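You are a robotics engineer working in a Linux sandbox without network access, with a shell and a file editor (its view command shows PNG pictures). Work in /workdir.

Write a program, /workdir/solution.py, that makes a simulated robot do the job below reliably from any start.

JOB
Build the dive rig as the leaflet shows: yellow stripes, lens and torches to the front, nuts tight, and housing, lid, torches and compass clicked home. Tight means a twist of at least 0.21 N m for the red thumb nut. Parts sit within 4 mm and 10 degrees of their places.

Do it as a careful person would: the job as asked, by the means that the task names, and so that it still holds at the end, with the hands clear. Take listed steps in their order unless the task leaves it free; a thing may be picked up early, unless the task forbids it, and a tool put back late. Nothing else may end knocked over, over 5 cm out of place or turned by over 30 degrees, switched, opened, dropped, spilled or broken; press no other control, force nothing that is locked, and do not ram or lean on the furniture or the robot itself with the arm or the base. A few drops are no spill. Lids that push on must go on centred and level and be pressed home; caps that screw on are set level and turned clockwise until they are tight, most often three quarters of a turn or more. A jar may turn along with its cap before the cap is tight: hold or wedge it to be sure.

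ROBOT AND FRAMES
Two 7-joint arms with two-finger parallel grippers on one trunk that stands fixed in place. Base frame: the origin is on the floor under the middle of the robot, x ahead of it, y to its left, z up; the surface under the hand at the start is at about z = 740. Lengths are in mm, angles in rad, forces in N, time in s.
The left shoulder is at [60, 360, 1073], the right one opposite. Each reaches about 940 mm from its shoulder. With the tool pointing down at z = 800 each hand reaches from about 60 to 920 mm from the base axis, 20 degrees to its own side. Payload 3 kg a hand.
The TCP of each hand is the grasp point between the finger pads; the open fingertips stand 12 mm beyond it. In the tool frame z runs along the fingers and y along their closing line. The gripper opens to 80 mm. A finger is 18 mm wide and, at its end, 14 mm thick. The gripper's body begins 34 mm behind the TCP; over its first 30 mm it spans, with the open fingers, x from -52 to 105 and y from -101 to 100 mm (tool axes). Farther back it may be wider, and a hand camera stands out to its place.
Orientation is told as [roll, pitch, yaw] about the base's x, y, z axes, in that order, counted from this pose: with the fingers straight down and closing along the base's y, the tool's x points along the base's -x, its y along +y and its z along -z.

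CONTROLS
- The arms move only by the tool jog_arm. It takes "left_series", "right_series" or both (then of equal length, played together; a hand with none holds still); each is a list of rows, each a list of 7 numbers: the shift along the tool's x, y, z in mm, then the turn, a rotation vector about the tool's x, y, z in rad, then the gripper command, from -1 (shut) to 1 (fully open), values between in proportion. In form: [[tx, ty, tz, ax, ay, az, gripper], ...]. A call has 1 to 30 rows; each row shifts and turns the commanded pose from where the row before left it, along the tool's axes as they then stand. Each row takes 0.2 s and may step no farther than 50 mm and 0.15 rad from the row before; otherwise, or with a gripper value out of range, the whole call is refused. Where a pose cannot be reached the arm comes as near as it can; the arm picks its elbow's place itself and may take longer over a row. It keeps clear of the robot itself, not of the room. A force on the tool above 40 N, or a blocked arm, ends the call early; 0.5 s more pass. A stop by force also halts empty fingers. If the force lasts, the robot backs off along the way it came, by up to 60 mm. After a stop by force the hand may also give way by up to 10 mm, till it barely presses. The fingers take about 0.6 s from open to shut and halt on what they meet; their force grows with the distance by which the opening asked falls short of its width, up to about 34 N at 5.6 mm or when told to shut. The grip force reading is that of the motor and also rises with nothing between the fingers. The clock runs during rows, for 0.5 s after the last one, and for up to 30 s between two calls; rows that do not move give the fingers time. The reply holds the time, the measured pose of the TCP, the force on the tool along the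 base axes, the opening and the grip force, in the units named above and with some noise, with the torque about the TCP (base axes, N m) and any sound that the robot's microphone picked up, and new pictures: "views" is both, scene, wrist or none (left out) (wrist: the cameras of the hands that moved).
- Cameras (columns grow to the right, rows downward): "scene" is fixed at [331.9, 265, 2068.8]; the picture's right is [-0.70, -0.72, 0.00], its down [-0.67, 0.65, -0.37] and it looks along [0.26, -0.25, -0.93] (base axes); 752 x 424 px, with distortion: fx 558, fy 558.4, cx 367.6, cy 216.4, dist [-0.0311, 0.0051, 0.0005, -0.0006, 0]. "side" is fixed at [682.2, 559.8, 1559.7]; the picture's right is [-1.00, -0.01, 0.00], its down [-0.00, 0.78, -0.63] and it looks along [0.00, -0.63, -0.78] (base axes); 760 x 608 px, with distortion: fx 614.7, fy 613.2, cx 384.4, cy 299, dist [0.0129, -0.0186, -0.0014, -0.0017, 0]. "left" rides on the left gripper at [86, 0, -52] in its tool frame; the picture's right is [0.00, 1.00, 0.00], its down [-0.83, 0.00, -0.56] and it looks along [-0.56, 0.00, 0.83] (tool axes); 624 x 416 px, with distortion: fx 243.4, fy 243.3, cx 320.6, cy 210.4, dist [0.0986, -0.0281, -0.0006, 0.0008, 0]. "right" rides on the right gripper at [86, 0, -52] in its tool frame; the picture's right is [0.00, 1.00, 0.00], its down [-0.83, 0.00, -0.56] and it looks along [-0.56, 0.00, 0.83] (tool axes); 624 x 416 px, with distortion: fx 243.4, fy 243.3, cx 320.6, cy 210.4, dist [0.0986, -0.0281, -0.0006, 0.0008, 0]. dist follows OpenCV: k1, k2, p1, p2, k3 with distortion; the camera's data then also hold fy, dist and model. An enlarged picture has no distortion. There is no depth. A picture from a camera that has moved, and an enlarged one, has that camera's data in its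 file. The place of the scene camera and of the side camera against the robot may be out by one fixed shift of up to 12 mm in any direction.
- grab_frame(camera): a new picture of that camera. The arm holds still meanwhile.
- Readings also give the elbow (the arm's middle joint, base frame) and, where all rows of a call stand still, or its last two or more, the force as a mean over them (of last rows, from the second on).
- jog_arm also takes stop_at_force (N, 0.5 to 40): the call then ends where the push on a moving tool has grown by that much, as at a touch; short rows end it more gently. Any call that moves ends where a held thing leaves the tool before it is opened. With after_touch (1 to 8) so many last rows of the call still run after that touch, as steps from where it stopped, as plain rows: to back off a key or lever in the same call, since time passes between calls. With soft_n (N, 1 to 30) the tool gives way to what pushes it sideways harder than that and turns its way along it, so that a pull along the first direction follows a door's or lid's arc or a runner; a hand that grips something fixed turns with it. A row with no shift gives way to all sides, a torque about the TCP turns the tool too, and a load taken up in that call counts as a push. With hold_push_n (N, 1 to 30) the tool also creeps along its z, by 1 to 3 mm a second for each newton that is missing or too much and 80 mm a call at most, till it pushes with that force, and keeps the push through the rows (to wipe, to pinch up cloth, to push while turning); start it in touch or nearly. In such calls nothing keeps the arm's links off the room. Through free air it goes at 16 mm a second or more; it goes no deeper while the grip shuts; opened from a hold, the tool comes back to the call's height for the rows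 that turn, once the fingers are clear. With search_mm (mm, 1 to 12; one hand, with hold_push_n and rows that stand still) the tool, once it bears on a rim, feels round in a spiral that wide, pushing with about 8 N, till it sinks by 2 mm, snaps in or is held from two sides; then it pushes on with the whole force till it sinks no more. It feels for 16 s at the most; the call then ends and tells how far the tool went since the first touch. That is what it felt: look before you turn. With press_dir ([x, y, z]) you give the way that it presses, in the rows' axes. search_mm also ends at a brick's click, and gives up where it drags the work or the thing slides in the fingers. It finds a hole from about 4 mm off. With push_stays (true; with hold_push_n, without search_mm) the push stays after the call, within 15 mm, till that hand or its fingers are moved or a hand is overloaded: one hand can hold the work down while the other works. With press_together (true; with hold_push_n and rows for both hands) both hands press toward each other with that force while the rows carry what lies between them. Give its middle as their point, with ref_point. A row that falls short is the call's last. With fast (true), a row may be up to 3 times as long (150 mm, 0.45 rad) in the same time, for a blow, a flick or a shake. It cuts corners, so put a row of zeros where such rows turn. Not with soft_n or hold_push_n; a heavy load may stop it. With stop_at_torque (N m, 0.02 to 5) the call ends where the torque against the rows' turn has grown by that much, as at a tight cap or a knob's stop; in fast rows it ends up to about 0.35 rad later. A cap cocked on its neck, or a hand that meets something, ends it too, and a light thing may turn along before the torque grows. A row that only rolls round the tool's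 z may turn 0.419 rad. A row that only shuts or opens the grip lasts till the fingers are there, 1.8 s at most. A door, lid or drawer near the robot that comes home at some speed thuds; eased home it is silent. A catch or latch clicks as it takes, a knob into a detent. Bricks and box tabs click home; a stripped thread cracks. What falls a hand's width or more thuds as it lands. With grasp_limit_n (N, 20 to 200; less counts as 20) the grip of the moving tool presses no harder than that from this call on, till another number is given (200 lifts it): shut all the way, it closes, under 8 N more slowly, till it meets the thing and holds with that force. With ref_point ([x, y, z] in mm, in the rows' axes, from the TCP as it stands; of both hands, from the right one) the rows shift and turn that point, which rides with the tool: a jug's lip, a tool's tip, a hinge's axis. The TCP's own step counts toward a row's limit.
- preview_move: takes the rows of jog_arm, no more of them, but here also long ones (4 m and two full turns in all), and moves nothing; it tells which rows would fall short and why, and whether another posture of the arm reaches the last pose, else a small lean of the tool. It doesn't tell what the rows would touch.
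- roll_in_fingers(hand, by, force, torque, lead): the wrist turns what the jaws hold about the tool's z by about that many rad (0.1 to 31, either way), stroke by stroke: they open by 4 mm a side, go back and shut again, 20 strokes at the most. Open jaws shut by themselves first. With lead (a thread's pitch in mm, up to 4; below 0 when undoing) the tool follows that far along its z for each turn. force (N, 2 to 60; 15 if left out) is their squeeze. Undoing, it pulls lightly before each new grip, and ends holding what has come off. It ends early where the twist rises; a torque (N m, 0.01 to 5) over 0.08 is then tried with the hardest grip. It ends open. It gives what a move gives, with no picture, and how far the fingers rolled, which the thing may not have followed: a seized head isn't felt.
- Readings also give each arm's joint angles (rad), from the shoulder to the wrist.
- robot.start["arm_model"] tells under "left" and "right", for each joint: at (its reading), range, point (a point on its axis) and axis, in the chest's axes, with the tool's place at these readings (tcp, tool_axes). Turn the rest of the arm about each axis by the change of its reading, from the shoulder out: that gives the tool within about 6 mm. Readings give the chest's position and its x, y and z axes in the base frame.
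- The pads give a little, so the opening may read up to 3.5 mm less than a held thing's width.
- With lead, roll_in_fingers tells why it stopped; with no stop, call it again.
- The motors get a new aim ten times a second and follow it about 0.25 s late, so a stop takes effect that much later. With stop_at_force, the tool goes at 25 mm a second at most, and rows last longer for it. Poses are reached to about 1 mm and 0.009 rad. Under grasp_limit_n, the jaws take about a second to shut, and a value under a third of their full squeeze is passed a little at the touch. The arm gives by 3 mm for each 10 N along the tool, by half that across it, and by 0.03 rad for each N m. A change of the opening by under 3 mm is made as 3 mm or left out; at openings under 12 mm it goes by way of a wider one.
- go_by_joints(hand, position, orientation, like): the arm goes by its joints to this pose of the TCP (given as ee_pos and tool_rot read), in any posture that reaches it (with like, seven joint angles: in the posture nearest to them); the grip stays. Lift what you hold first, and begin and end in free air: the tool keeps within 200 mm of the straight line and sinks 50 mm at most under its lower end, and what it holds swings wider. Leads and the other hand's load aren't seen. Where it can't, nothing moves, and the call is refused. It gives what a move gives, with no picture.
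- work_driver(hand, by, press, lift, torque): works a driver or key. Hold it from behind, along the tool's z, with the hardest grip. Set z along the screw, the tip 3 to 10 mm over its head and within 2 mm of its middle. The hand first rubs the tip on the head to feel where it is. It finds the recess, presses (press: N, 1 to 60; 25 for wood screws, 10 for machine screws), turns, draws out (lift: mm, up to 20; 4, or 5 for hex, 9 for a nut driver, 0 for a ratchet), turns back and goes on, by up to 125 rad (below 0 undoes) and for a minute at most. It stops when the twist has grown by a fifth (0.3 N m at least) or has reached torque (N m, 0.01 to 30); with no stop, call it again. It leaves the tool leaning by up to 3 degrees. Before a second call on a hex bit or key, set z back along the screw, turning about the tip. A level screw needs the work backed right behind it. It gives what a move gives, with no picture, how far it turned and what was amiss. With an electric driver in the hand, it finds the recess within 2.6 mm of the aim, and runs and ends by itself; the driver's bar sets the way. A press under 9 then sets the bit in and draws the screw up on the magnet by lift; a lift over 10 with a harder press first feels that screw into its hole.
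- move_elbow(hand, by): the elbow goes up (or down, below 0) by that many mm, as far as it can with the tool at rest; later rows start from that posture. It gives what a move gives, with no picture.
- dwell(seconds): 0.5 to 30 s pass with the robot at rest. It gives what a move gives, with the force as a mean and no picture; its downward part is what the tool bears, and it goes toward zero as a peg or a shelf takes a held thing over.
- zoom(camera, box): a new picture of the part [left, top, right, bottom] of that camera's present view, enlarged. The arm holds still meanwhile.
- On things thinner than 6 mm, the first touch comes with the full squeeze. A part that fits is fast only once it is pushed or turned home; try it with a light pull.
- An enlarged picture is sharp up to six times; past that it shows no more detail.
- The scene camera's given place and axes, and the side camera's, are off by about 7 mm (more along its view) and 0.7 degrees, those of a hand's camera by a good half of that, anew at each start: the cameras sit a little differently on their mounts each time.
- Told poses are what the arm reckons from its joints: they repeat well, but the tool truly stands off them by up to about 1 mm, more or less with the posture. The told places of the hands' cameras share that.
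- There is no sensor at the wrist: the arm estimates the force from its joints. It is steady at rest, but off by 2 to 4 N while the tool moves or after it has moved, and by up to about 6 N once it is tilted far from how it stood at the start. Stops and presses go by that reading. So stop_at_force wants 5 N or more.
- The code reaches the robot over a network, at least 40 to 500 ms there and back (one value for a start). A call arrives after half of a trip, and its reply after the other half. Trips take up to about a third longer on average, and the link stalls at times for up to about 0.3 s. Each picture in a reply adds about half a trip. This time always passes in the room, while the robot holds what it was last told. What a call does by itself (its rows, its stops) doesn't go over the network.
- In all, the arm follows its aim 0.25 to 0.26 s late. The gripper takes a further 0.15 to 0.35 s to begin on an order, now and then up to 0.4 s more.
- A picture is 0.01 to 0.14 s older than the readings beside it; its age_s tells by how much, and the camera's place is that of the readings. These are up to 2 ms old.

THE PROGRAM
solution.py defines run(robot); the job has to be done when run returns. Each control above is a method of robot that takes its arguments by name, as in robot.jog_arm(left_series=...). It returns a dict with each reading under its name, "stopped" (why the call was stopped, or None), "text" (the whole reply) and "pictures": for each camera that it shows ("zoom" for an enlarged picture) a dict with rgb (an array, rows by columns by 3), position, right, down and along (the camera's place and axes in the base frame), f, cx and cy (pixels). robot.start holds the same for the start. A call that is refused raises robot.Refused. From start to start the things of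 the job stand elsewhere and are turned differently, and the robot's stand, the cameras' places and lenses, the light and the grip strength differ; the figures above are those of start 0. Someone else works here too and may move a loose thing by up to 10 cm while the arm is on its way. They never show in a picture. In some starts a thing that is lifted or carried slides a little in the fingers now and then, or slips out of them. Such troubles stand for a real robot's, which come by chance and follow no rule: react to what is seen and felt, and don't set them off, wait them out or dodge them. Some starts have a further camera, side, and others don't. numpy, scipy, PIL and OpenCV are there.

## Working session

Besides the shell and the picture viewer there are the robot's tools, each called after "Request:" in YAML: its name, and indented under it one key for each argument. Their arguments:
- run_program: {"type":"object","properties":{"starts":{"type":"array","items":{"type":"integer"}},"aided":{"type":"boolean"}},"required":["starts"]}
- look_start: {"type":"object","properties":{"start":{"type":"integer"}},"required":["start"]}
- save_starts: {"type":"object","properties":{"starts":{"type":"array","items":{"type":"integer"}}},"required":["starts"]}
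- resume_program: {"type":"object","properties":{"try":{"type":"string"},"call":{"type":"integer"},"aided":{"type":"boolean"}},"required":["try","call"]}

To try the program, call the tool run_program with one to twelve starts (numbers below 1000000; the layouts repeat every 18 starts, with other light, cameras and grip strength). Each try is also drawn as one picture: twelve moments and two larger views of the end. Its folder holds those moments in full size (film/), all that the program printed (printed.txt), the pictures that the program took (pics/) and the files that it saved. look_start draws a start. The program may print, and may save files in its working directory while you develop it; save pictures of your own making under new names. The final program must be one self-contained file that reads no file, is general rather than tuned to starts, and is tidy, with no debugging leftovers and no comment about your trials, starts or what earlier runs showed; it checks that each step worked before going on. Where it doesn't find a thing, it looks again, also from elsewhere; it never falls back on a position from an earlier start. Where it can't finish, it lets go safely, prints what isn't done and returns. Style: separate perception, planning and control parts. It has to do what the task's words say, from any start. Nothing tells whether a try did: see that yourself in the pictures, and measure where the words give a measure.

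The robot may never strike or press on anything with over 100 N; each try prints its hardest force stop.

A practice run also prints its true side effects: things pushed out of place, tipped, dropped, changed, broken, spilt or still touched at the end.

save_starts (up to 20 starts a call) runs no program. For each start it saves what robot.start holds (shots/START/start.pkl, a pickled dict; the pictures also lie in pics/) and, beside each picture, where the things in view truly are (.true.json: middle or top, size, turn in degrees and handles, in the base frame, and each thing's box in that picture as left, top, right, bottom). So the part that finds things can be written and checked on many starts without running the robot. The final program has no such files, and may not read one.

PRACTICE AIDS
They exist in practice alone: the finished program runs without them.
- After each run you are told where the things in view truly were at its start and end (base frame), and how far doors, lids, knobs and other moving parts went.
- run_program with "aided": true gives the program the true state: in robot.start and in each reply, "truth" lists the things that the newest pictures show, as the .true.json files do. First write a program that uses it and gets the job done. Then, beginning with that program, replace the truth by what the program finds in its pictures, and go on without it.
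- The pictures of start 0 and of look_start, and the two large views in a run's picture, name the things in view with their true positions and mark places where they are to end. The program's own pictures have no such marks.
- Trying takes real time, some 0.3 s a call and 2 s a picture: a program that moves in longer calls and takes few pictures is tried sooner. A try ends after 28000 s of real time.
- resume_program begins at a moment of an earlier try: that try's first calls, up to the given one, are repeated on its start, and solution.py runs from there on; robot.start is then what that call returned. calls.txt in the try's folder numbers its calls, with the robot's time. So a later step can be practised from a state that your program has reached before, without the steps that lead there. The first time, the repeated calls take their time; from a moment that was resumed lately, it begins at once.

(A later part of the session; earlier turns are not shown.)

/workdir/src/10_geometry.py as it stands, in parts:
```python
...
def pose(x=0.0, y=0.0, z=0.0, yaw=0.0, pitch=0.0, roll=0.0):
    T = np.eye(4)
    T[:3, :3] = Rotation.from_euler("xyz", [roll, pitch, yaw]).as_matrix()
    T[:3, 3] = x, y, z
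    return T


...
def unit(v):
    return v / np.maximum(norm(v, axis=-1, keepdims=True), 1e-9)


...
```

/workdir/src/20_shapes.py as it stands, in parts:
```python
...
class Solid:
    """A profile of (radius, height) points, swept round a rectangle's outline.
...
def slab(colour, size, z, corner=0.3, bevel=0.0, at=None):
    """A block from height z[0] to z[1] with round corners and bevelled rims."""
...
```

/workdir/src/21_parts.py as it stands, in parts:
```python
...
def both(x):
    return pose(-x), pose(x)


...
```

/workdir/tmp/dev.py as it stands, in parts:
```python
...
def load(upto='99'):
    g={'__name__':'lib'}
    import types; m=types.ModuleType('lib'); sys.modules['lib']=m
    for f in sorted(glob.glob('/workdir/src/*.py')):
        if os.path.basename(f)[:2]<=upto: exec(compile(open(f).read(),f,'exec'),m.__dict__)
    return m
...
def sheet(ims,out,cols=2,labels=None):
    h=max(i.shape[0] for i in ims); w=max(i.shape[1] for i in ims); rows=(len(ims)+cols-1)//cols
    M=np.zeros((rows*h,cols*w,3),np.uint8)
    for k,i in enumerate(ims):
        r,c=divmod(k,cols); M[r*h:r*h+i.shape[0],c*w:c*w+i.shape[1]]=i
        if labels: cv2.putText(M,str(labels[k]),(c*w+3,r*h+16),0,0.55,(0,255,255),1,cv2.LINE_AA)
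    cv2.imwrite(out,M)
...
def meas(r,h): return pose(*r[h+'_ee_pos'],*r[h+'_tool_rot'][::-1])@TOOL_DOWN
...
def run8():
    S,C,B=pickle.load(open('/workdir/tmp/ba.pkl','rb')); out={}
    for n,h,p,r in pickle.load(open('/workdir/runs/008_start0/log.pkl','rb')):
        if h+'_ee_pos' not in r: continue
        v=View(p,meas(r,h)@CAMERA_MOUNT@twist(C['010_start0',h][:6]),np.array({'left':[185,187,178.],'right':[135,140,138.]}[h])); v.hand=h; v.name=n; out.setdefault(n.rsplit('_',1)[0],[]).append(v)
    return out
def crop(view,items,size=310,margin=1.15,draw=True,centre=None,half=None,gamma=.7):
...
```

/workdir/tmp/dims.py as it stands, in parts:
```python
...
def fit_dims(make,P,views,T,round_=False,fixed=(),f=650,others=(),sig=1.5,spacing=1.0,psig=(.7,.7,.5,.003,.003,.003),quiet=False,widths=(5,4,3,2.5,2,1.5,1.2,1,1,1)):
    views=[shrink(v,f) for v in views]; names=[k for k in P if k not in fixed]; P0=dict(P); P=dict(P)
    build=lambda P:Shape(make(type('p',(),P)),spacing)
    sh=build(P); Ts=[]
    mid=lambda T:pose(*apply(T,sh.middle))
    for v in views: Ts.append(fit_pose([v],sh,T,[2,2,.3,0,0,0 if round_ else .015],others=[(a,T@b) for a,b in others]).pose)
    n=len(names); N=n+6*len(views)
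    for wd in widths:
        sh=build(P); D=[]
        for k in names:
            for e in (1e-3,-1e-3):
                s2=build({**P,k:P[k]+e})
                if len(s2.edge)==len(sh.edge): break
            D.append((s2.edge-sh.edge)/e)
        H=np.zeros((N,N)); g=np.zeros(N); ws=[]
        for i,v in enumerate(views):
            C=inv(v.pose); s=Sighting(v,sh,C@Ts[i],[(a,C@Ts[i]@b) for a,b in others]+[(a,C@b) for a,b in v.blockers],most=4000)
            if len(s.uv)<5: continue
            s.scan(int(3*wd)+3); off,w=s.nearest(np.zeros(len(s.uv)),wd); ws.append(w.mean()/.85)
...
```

View /workdir/tmp/m1.png

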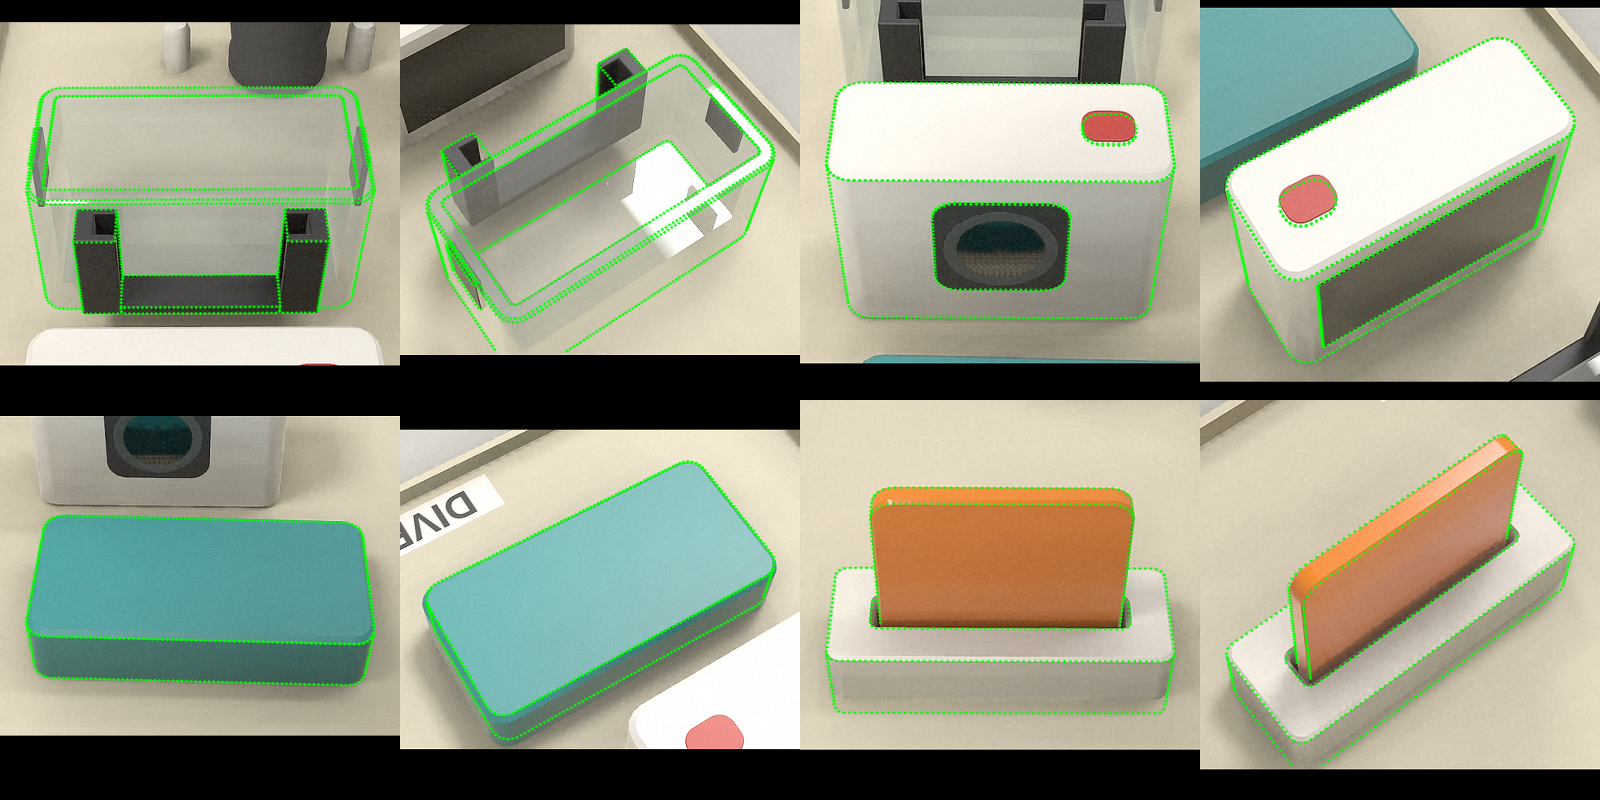

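```bash
cd /workdir; cat > tmp/t13.py <<'EOF'
from dims import *
R=run8(); ims=[]
def go(name,make,P,T,**k):
    print(name); sh,Ts,P=fit_dims(make,P,R[name],T,widths=(2,1.5,1.2,1,1,1,1),f=800,psig=(2,2,2,.005,.005,.005),quiet=True,**k)
    print('   ',[(t[:3,3]-T[:3,3]).round(1).tolist() for t in Ts])
    ims.extend(crop(v,[(sh,t)],400) for v,t in list(zip(R[name],Ts))[1::2])
go('housing',lambda p:[Solid(CLEAR,[(p.r,0),(p.r,p.H-p.b),(p.r-p.b,p.H),(p.r-p.w1,p.H),(p.r-p.w2,p.H-p.d),(p.r-p.w2,p.fl)],(p.L/2-p.r,p.W/2-p.r),ends='loop'),
  *[slab(BLACK,(p.x1-p.x0,p.y1-p.y0),(p.z0,p.z1),at=T@pose(y=-(p.y0+p.y1)/2)) for T in both((p.x0+p.x1)/2)],
  *[Solid(BLACK,[(.1,p.z1),(.1,p.z1-1)],((p.sx-p.x0)/2,p.sw/2),T@pose(y=-p.sy),'hole') for T in both((p.x0+p.sx)/2)],
  slab(BLACK,(2*p.x0,p.y1-p.y0),(p.z0,p.z2),at=pose(y=-(p.y0+p.y1)/2)),
  *[slab(BLACK,(p.pt,p.pw),(p.p0,p.p1),.2,at=T) for T in both(p.px)]],
  dict(r=5,H=38,b=.6,w1=3,w2=4.5,d=1.5,fl=3,L=76,W=38,x0=18,x1=26.5,y0=19,y1=28,z0=10.5,z1=36,z2=13,pt=1,pw=12,p0=23,p1=36,px=38,sx=23.5,sw=6,sy=23.5),pose(751.5,285,744,-pi/2),fixed=('r','H','b','L','W','pt'))
go('camera',lambda p:[slab(WHITE,(p.L,p.W),(0,p.H),p.r,p.b),slab(RED,(p.bl,p.bw),(p.H-.1,p.H+.3),3.4,at=pose(p.bx,p.by)),
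  slab(BLACK,(p.ll,p.lh),(p.W/2-.1,p.W/2+.3),4,at=pose(p.lx,z=p.lz)@FORWARD),slab(BLACK,(p.sl,p.sh),(-p.W/2-.2,-p.W/2+.1),at=pose(z=p.sz)@FORWARD)],
  dict(L=64,W=26,H=44,r=5,b=1,bl=10,bw=8,bx=20,by=0,ll=26,lh=26,lx=0,lz=23,sl=52,sh=32,sz=22),pose(685,285,744,-pi/2),fixed=('L','W','H'))
go('lid',lambda p:[slab(TEAL,(p.L,p.W),(0,p.H),p.r,p.b)],dict(L=76,W=38,H=16,r=5,b=1),pose(634,274,744,np.radians(89)),fixed=('L','W'))
go('filter',lambda p:[slab(ORANGE,(p.L,p.H),(-p.t/2,p.t/2),p.r,at=pose(z=p.H/2)@FORWARD),slab(WHITE,(p.hl,p.hw),(-2,p.hh),2),Solid(ANY,[(1.5,p.hh),(1.5,p.hh-1)],(p.sl/2-1.5,p.sw/2-1.5),ends='hole')],
   dict(L=44,H=40,t=4,r=4,hl=62,hw=22,hh=12,sl=47.5,sw=7.5),pose(635,173,746,-pi/2),fixed=('L','H','t'))
sheet(ims,'tmp/m1.png',4)
for n,h,p,r in pickle.load(open('/workdir/runs/008_start0/log.pkl','rb')):
    if n[:6]=='filter': print(n,np.round(r['left_tool_rot'],2),(p['position']-(meas(r,h)@CAMERA_MOUNT)[:3,3]).round(2),(1e3*(np.array(p['along'])-(meas(r,h)@CAMERA_MOUNT)[:3,2])).round(1),np.round(r['left_joint angles'],2))
EOF
python tmp/t13.py
```

```text
housingTraceback (most recent call last):
  File "/workdir/tmp/t13.py", line 7, in <module>
    go('housing',lambda p:[Solid(CLEAR,[(p.r,0),(p.r,p.H-p.b),(p.r-p.b,p.H),(p.r-p.w1,p.H),(p.r-p.w2,p.H-p.d),(p.r-p.w2,p.fl)],(p.L/2-p.r,p.W/2-p.r),ends='loop'),
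    ~~^^^^^^^^^^^^^^^^^^^^^^^^^^^^^^^^^^^^^^^^^^^^^^^^^^^^^^^^^^^^^^^^^^^^^^^^^^^^^^^^^^^^^^^^^^^^^^^^^^^^^^^^^^^^^^^^^^^^^^^^^^^^^^^^^^^^^^^^^^^^^^^^^^^^^^^^^^^^
      *[slab(BLACK,(p.x1-p.x0,p.y1-p.y0),(p.z0,p.z1),at=T@pose(y=-(p.y0+p.y1)/2)) for T in both((p.x0+p.x1)/2)],
      ^^^^^^^^^^^^^^^^^^^^^^^^^^^^^^^^^^^^^^^^^^^^^^^^^^^^^^^^^^^^^^^^^^^^^^^^^^^^^^^^^^^^^^^^^^^^^^^^^^^^^^^^^^
    ...<2 lines>...
      *[slab(BLACK,(p.pt,p.pw),(p.p0,p.p1),.2,at=T) for T in both(p.px)]],
      ^^^^^^^^^^^^^^^^^^^^^^^^^^^^^^^^^^^^^^^^^^^^^^^^^^^^^^^^^^^^^^^^^^^^
      dict(r=5,H=38,b=.6,w1=3,w2=4.5,d=1.5,fl=3,L=76,W=38,x0=18,x1=26.5,y0=19,y1=28,z0=10.5,z1=36,z2=13,pt=1,pw=12,p0=23,p1=36,px=38,sx=23.5,sw=6,sy=23.5),pose(751.5,285,744,-pi/2),fixed=('r','H','b','L','W','pt'))
      ^^^^^^^^^^^^^^^^^^^^^^^^^^^^^^^^^^^^^^^^^^^^^^^^^^^^^^^^^^^^^^^^^^^^^^^^^^^^^^^^^^^^^^^^^^^^^^^^^^^^^^^^^^^^^^^^^^^^^^^^^^^^^^^^^^^^^^^^^^^^^^^^^^^^^^^^^^^^^^^^^^^^^^^^^^^^^^^^^^^^^^^^^^^^^^^^^^^^^^^^^^^^^^^^
  File "/workdir/tmp/t13.py", line 4, in go
    print(name); sh,Ts,P=fit_dims(make,P,R[name],T,widths=(2,1.5,1.2,1,1,1,1),f=800,psig=(2,2,2,.005,.005,.005),quiet=True,**k)
                         ~~~~~~~~^^^^^^^^^^^^^^^^^^^^^^^^^^^^^^^^^^^^^^^^^^^^^^^^^^^^^^^^^^^^^^^^^^^^^^^^^^^^^^^^^^^^^^^^^^^^^^
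  File "/workdir/tmp/dims.py", line 21, in fit_dims
    D.append((s2.edge-sh.edge)/e)
              ~~~~~~~^~~~~~~~
ValueError: operands could not be broadcast together with shapes (7463,3) (7427,3) 
```

View /workdir/tmp/m1.png

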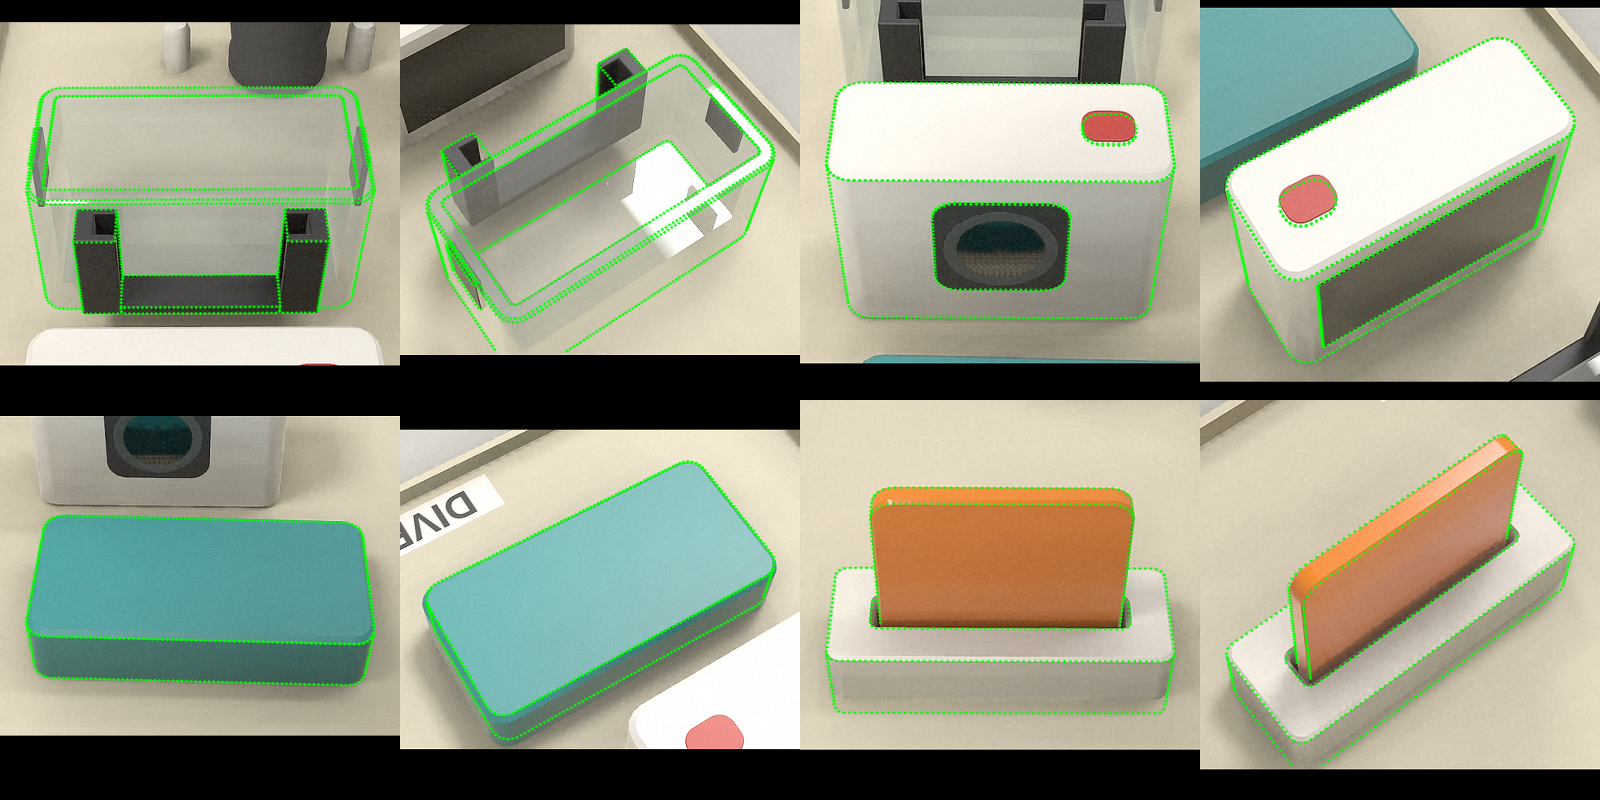

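```bash
cd /workdir; sed -i 's/P0=dict(P); P=dict(P)/P0=dict(P); P={k:v+(0 if k in fixed else 0.0037*(1+i%7)) for i,(k,v) in enumerate(P.items())}/; s/for v in views: Ts.append(fit_pose(\[v\],sh,T,\[2,2,.3,/for v in views: Ts.append(fit_pose([v],sh,T,[2,2,1.5,/' tmp/dims.py; python tmp/t13.py
```

```text
housingTraceback (most recent call last):
  File "/workdir/tmp/t13.py", line 7, in <module>
    go('housing',lambda p:[Solid(CLEAR,[(p.r,0),(p.r,p.H-p.b),(p.r-p.b,p.H),(p.r-p.w1,p.H),(p.r-p.w2,p.H-p.d),(p.r-p.w2,p.fl)],(p.L/2-p.r,p.W/2-p.r),ends='loop'),
    ~~^^^^^^^^^^^^^^^^^^^^^^^^^^^^^^^^^^^^^^^^^^^^^^^^^^^^^^^^^^^^^^^^^^^^^^^^^^^^^^^^^^^^^^^^^^^^^^^^^^^^^^^^^^^^^^^^^^^^^^^^^^^^^^^^^^^^^^^^^^^^^^^^^^^^^^^^^^^^
      *[slab(BLACK,(p.x1-p.x0,p.y1-p.y0),(p.z0,p.z1),at=T@pose(y=-(p.y0+p.y1)/2)) for T in both((p.x0+p.x1)/2)],
      ^^^^^^^^^^^^^^^^^^^^^^^^^^^^^^^^^^^^^^^^^^^^^^^^^^^^^^^^^^^^^^^^^^^^^^^^^^^^^^^^^^^^^^^^^^^^^^^^^^^^^^^^^^
    ...<2 lines>...
      *[slab(BLACK,(p.pt,p.pw),(p.p0,p.p1),.2,at=T) for T in both(p.px)]],
      ^^^^^^^^^^^^^^^^^^^^^^^^^^^^^^^^^^^^^^^^^^^^^^^^^^^^^^^^^^^^^^^^^^^^
      dict(r=5,H=38,b=.6,w1=3,w2=4.5,d=1.5,fl=3,L=76,W=38,x0=18,x1=26.5,y0=19,y1=28,z0=10.5,z1=36,z2=13,pt=1,pw=12,p0=23,p1=36,px=38,sx=23.5,sw=6,sy=23.5),pose(751.5,285,744,-pi/2),fixed=('r','H','b','L','W','pt'))
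      ^^^^^^^^^^^^^^^^^^^^^^^^^^^^^^^^^^^^^^^^^^^^^^^^^^^^^^^^^^^^^^^^^^^^^^^^^^^^^^^^^^^^^^^^^^^^^^^^^^^^^^^^^^^^^^^^^^^^^^^^^^^^^^^^^^^^^^^^^^^^^^^^^^^^^^^^^^^^^^^^^^^^^^^^^^^^^^^^^^^^^^^^^^^^^^^^^^^^^^^^^^^^^^^^
  File "/workdir/tmp/t13.py", line 4, in go
    print(name); sh,Ts,P=fit_dims(make,P,R[name],T,widths=(2,1.5,1.2,1,1,1,1),f=800,psig=(2,2,2,.005,.005,.005),quiet=True,**k)
                         ~~~~~~~~^^^^^^^^^^^^^^^^^^^^^^^^^^^^^^^^^^^^^^^^^^^^^^^^^^^^^^^^^^^^^^^^^^^^^^^^^^^^^^^^^^^^^^^^^^^^^^
  File "/workdir/tmp/dims.py", line 21, in fit_dims
    D.append((s2.edge-sh.edge)/e)
              ~~~~~~~^~~~~~~~
ValueError: operands could not be broadcast together with shapes (7499,3) (7501,3) 
```

```bash
cd /workdir; sed -i 's/for e in (1e-3,-1e-3):/for e in (1e-5,-1e-5,1e-6,-1e-6):/; s/            D.append((s2.edge-sh.edge)\/e)/            D.append((s2.edge-sh.edge)\/e if len(s2.edge)==len(sh.edge) else print("tie",k) or 0*sh.edge)/' tmp/dims.py; python tmp/t13.py 2>&1 | tail -22 | cut -c1-300
```

```text
housing
w1=3.50 w2=4.37 d=0.69 fl=3.79 x0=18.12 x1=26.88 y0=19.01 y1=28.27 z0=10.33 z1=35.79 z2=12.68 pw=11.93 p0=21.94 p1=36.96 px=37.45 sx=23.19 sw=5.72 sy=23.45 | agree [0.72 0.79 0.77 0.72]
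    [[0.7, 1.5, -2.5], [1.6, 1.7, -2.8], [1.0, 2.1, -2.4], [0.7, 2.2, -3.2]]
camera
r=5.36 b=1.18 bl=10.13 bw=8.09 bx=20.01 by=0.02 ll=25.72 lh=25.84 lx=0.08 lz=23.92 sl=51.86 sh=31.03 sz=22.50 | agree [0.94 0.89 0.87 0.9 ]
    [[-1.0, 2.3, -2.9], [-0.2, 2.5, -3.5], [-0.7, 3.0, -2.4], [-1.4, 2.1, -2.6]]
lid
H=16.88 r=5.43 b=1.16 | agree [0.95 0.89 0.91 0.84]
    [[-0.8, 1.5, -4.3], [-0.2, 2.4, -3.7], [-0.8, 2.8, -3.3], [-1.2, 2.2, -3.3]]
filter
r=4.04 hl=61.98 hw=21.98 hh=9.91 sl=47.40 sw=7.55 | agree [0.93 0.87 0.85 0.85]
    [[-0.4, 0.9, -3.8], [1.0, 2.4, -4.1], [-0.4, 3.2, -3.7], [-1.5, 2.8, -4.6]]
filter_0 [-0.01  0.   -1.4 ] [-0.64  0.51  0.13] [ 1.9  0.7 -0.2] [ 1.44  1.13 -1.4   1.97  1.21  1.26 -1.84]
filter_1 [ 0.   -0.15  0.  ] [-0.09  0.07 -0.02] [ 0.2 -0.3  0.1] [ 1.72  1.24 -1.47  2.2   1.42  1.16 -0.45]
filter_2 [0.  0.  1.3] [-0.72  0.41 -0.47] [0.1 0.8 0.6] [ 1.52  1.3  -1.48  1.9   1.34  1.4   0.96]
filter_3 [-0.01  0.09  2.48] [-0.56 -0.08  0.32] [ 1.3  1.4 -0.1] [ 1.48  1.36 -1.51  1.89  1.47  1.4   2.07]
```

```bash
cd /workdir; cat > tmp/t14.py <<'EOF'
from dims import *
R=run8()
G=dict(torch=pose(819,-263,748,-pi/2),nut=pose(673,-257,744),compass=pose(615,-291,744,-pi/2),float=pose(754,-348,744),weight=pose(736.5,153,741),grip=pose(811,204,741),barend=pose(723,-407,754),bar=pose(723,-407,754))
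ims=[]
for n,idx in (('torch',(0,1,2,3)),('nut',(0,1)),('compass',(0,1)),('float',(0,)),('weight',(0,)),('grip',(0,2)),('barend',(0,1,2)),('bar',(0,))):
    ims+=[crop(R[n][i],[(SHAPES[n.replace('end','')],G[n])],380,draw=False,gamma=.55) for i in idx]
sheet(ims,'tmp/m1.png',4)
EOF
python tmp/t14.py
```

```text
Traceback (most recent call last):
  File "/workdir/tmp/t14.py", line 6, in <module>
    ims+=[crop(R[n][i],[(SHAPES[n.replace('end','')],G[n])],380,draw=False,gamma=.55) for i in idx]
          ~~~~^^^^^^^^^^^^^^^^^^^^^^^^^^^^^^^^^^^^^^^^^^^^^^^^^^^^^^^^^^^^^^^^^^^^^^^
  File "/workdir/tmp/dev.py", line 62, in crop
    c=(uv.min(0)+uv.max(0))/2; h=(uv.max(0)-uv.min(0)).max()/2*margin; k=size/2/h
       ~~~~~~^^^
ValueError: zero-size array to reduction operation minimum which has no identity
```

View /workdir/tmp/m1.png

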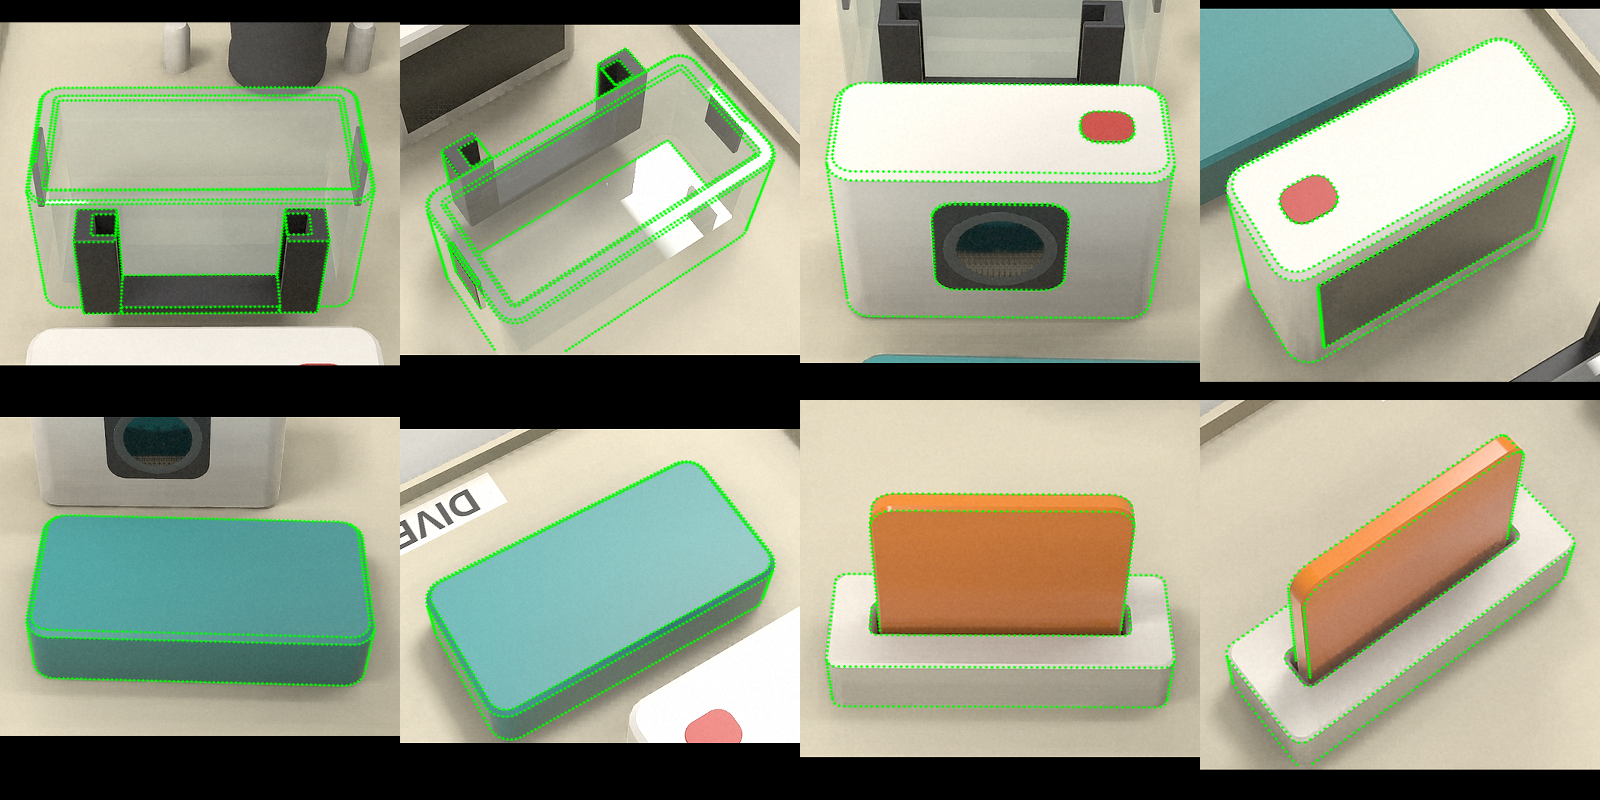

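```bash
cd /workdir; cat > tmp/t14.py <<'EOF'
from dims import *
R=run8()
for n in ('torch','nut','compass','float','weight','grip','barend'):
    A=0;b=0
    for v in R[n]:
        d=unit(v.pose[:3,:3]@np.r_[(v.size/2-v.centre)/v.focal,1]); M=np.eye(3)-np.outer(d,d); A=A+M; b=b+M@v.pose[:3,3]
    print(n,np.linalg.solve(A,b).round())
ims=[]
for n,idx in (('torch',(0,1,2,3)),('nut',(0,1)),('compass',(0,1)),('float',(0,)),('weight',(0,)),('grip',(0,2)),('barend',(0,1,2)),('bar',(0,))):
    for i in idx:
        im=R[n][i].rgb[::-1,::-1,::-1]; h,w=im.shape[:2]; m=min(h,w); im=im[(h-m)//2:(h+m)//2,(w-m)//2:(w+m)//2]
        ims.append(cv2.resize((255*(im/255.)**.55).astype(np.uint8),(380,380),interpolation=cv2.INTER_AREA))
sheet(ims,'tmp/m1.png',4)
EOF
python tmp/t14.py
```

```text
torch [ 819. -263.  777.]
nut [ 673. -257.  750.]
compass [ 615. -291.  750.]
float [ 603. -195.  760.]
weight [736. 152. 755.]
grip [810. 203. 795.]
barend [ 610. -407.  764.]
```

View /workdir/tmp/m1.png

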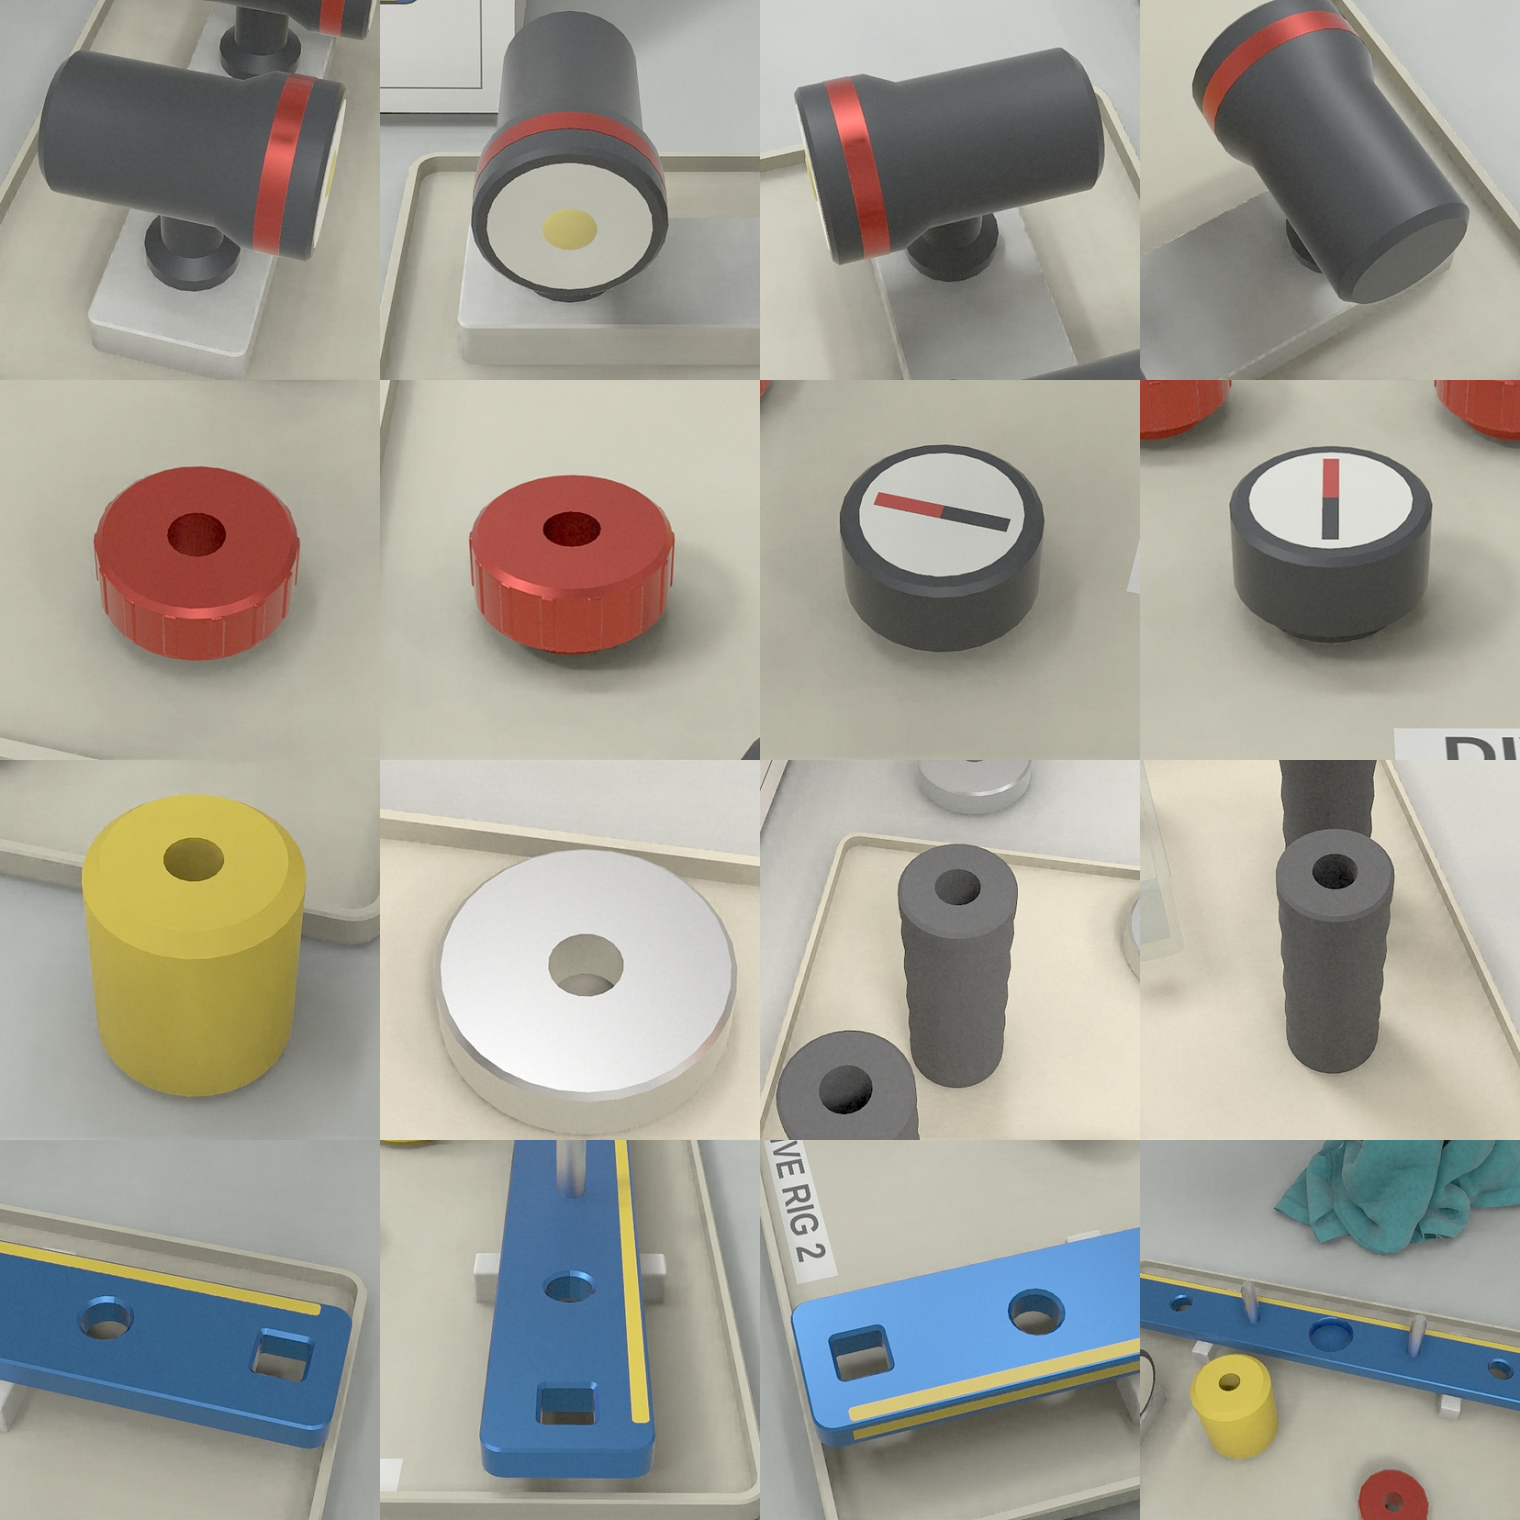

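```bash
cd /workdir; cat > tmp/t13.py <<'EOF'
from dims import *
R=run8(); ims=[]
def go(name,make,P,T,V=None,w=(3,2.5,2,1.5,1.2,1,1,1),f=750,**k):
    V=V or R[name]
    print(name); sh,Ts,P=fit_dims(make,P,V,T,widths=w,f=f,psig=(1,1,1,.004,.004,.004),quiet=True,**k)
    print('   ',[(t[:3,3]-T[:3,3]).round(1).tolist() for t in Ts])
    ims.extend(crop(v,[(sh,t)],380,gamma=.55) for v,t in list(zip(V,Ts))[:2 if name in('torch','bar','compass') else 1])
go('torch',lambda p:[Solid([BLACK]*5+[RED,BLACK,BLACK,BLACK,WHITE,YELLOW],[(p.r0,-28),(p.r1,p.a1),(p.r1,p.a2),(p.r2,p.a3),(p.r2,p.a4),(p.r2,p.a5),(p.r2,p.a6),(p.r3,28),(p.r4,28),(p.r5,28)],at=pose(y=p.y,z=p.z)@FORWARD),
   Solid(BLACK,[(p.c,p.c0),(p.c,p.c1),(p.s,p.c2),(p.s,30)]),slab(WHITE,(p.hl,p.hw),(-4,p.hh),3,at=pose(34))],
   dict(r0=13,r1=15,a1=-26,a2=8,r2=18,a3=14,a4=17,a5=22,a6=26.5,r3=16.5,r4=15,r5=4.5,y=0,z=44,c=9.5,c0=9,c1=12,c2=15,s=6.5,hl=108,hw=32,hh=9),pose(819,-263,748,-pi/2),fixed=('z',))
go('nut',lambda p:[Solid(RED,[(p.r0,0),(p.r0,p.z0),(p.R,p.z1),(p.R,p.z2),(p.r2,16),(p.ri,16),(p.ri,0)],ends='loop')],dict(r0=10,z0=3,R=15,z1=4,z2=14.7,r2=13.7,ri=4.2),pose(673,-257,744),round_=True,fixed=('z0',))
go('compass',lambda p:[Solid([BLACK]*6+[WHITE],[(p.r0,0),(p.r0,p.z0),(p.R,p.z0),(p.R,p.H-p.b),(p.R-p.b,p.H),(p.ri,p.H)]),slab(RED,(p.w,p.l),(p.H-.1,p.H+.2),at=pose(y=p.l/2)),slab(BLACK,(p.w,p.l),(p.H-.1,p.H+.2),at=pose(y=-p.l/2))],
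   dict(r0=10,z0=6,R=15,H=21,b=1,ri=12,w=2.4,l=10),pose(615,-291,744,-pi/2))
go('float',lambda p:[Solid(YELLOW,[(p.R-p.b0,0),(p.R,p.b0),(p.R,44-p.bz),(p.R-p.b,44),(p.ri,44),(p.ri,0)],ends='loop')],dict(R=18,b0=1,b=3,bz=3,ri=4.7),pose(603,-195,740),round_=True)
go('weight',lambda p:[Solid(STEEL,[(p.R-p.b0,0),(p.R,p.b0),(p.R,12-p.b),(p.R-p.b,12),(p.ri,12),(p.ri,p.c)],ends='loop')],dict(R=23,b0=1,b=1,ri=5.7,c=1),pose(736.5,153,741),round_=True,fixed=('R',))
go('grip',lambda p:[Solid(BLACK,[(p.R-p.b0,0),(p.R,p.b0),(p.R,84-p.b),(p.R-p.b,84),(p.ri,84),(p.ri,0)],ends='loop')],dict(R=14.7,b0=1,b=1,ri=5.7),pose(811,204,741),round_=True)
go('bar',lambda p:[slab(BLUE,(296,p.W),(0,p.H),p.r,p.b),slab(YELLOW,(p.sl,p.sw),(p.H-.1,p.H+.2),1,at=pose(y=p.sy)),slab(YELLOW,(p.sl,p.fw),(p.W/2-.1,p.W/2+.2),1,at=pose(z=p.fz)@FORWARD),
  *[Solid(STEEL,[(p.pr,p.H),(p.pr,p.ph-p.pb),(p.pr-p.pb,p.ph)],at=T) for T in both(p.pin)],
  *[Solid(ANY,[(p.hr+p.hb,p.H),(p.hr,p.H-p.hb),(p.hr,0)],at=T,ends='hole') for T in both(p.post)],
  *[Solid(ANY,[(1+p.hb,p.H),(1,p.H-p.hb),(1,0)],(p.sq-1,p.sq-1),T,'hole') for T in both(p.sock)],
  Solid(ANY,[(p.cr+p.hb,p.H),(p.cr,p.H-p.hb),(p.cr,p.cz)],ends='hole')],
  dict(W=36,H=10,r=6,b=1,sl=280,sw=3,sy=-15,fw=4,fz=5,pr=4,ph=35,pb=1,pin=46,hr=5,hb=1,post=92,sq=5.5,sock=134,cr=10.5,cz=4),pose(723,-407,754),V=R['barend'][1:]+R['bar']+R['barend'][:1],w=(2,1.5,1.2,1,1,1))
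sheet(ims,'tmp/m1.png',4)
EOF
python tmp/t13.py 2>&1 | tail -22 | cut -c1-330
```

```text
torch
r0=12.70 r1=14.81 a1=-25.98 a2=8.84 r2=17.89 a3=13.93 a4=16.86 a5=22.03 a6=26.93 r3=16.88 r4=15.06 r5=4.89 y=0.07 c=10.74 c0=8.03 c1=11.91 c2=14.89 s=6.77 hl=109.88 hw=35.74 hh=7.36 | agree [0.72 0.82 0.72 0.74]
    [[-0.1, -0.2, -2.2], [-0.0, 0.4, -1.7], [0.1, 1.3, -2.4], [-0.5, 0.6, -2.2]]
nut
r0=9.62 R=14.83 z1=4.98 z2=14.74 r2=13.93 ri=4.19 | agree [0.89 0.87 0.93 0.92]
    [[-0.6, 0.5, -0.7], [-1.0, 0.2, -0.9], [-0.9, -0.2, -0.1], [0.1, 0.1, 0.1]]
compass
r0=10.15? z0=5.55? R=14.85 H=19.33? b=0.96 ri=12.00 w=2.32 l=9.84 | agree [0.88 0.91 0.94 0.9 ]
    [[1.6, 0.2, -0.2], [1.1, 0.4, -0.3], [1.3, 0.4, 0.1], [1.6, 0.6, 0.2]]
float
R=17.78 b0=3.35 b=2.89 bz=3.13 ri=4.69 | agree [0.92 0.98 0.96 0.9 ]
    [[-0.6, 0.4, -0.5], [-0.8, 0.1, -0.7], [-1.0, -0.2, -0.1], [-0.0, 0.2, -0.3]]
weight
b0=-0.29 b=0.98 ri=5.66 c=1.20 | agree [0.96 0.97 0.96 0.94]
    [[0.2, -0.4, -0.1], [0.5, 0.5, 0.3], [0.1, 0.5, 0.9], [-0.0, 1.0, -0.3]]
grip
R=14.70 b0=1.22 b=0.17 ri=5.65 | agree [0.93 0.92 0.94 0.94]
    [[-0.5, 0.7, 1.3], [-0.9, 0.7, 0.6], [-0.2, 1.4, -0.7], [-0.3, 0.9, -0.9]]
bar
W=35.51 H=8.29 r=4.97 b=0.40 sl=280.13 sw=3.73 sy=-15.34 fw=4.37 fz=3.75 pr=3.89 ph=35.00 pb=1.58 pin=46.10 hr=5.88 hb=0.74 post=92.13 sq=5.76 sock=134.03 cr=11.99 cz=4.00? | agree [0.85 0.82 0.85 0.87 0.82 0.86 0.75 0.86]
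    [[0.2, 1.2, -1.7], [0.1, 1.6, -1.7], [0.0, 1.1, -0.8], [-0.3, -0.6, -3.2], [0.9, 1.0, -1.8], [-0.2, 1.9, -2.9], [-1.0, 1.3, -2.3], [0.1, -0.5, -1.8]]
```

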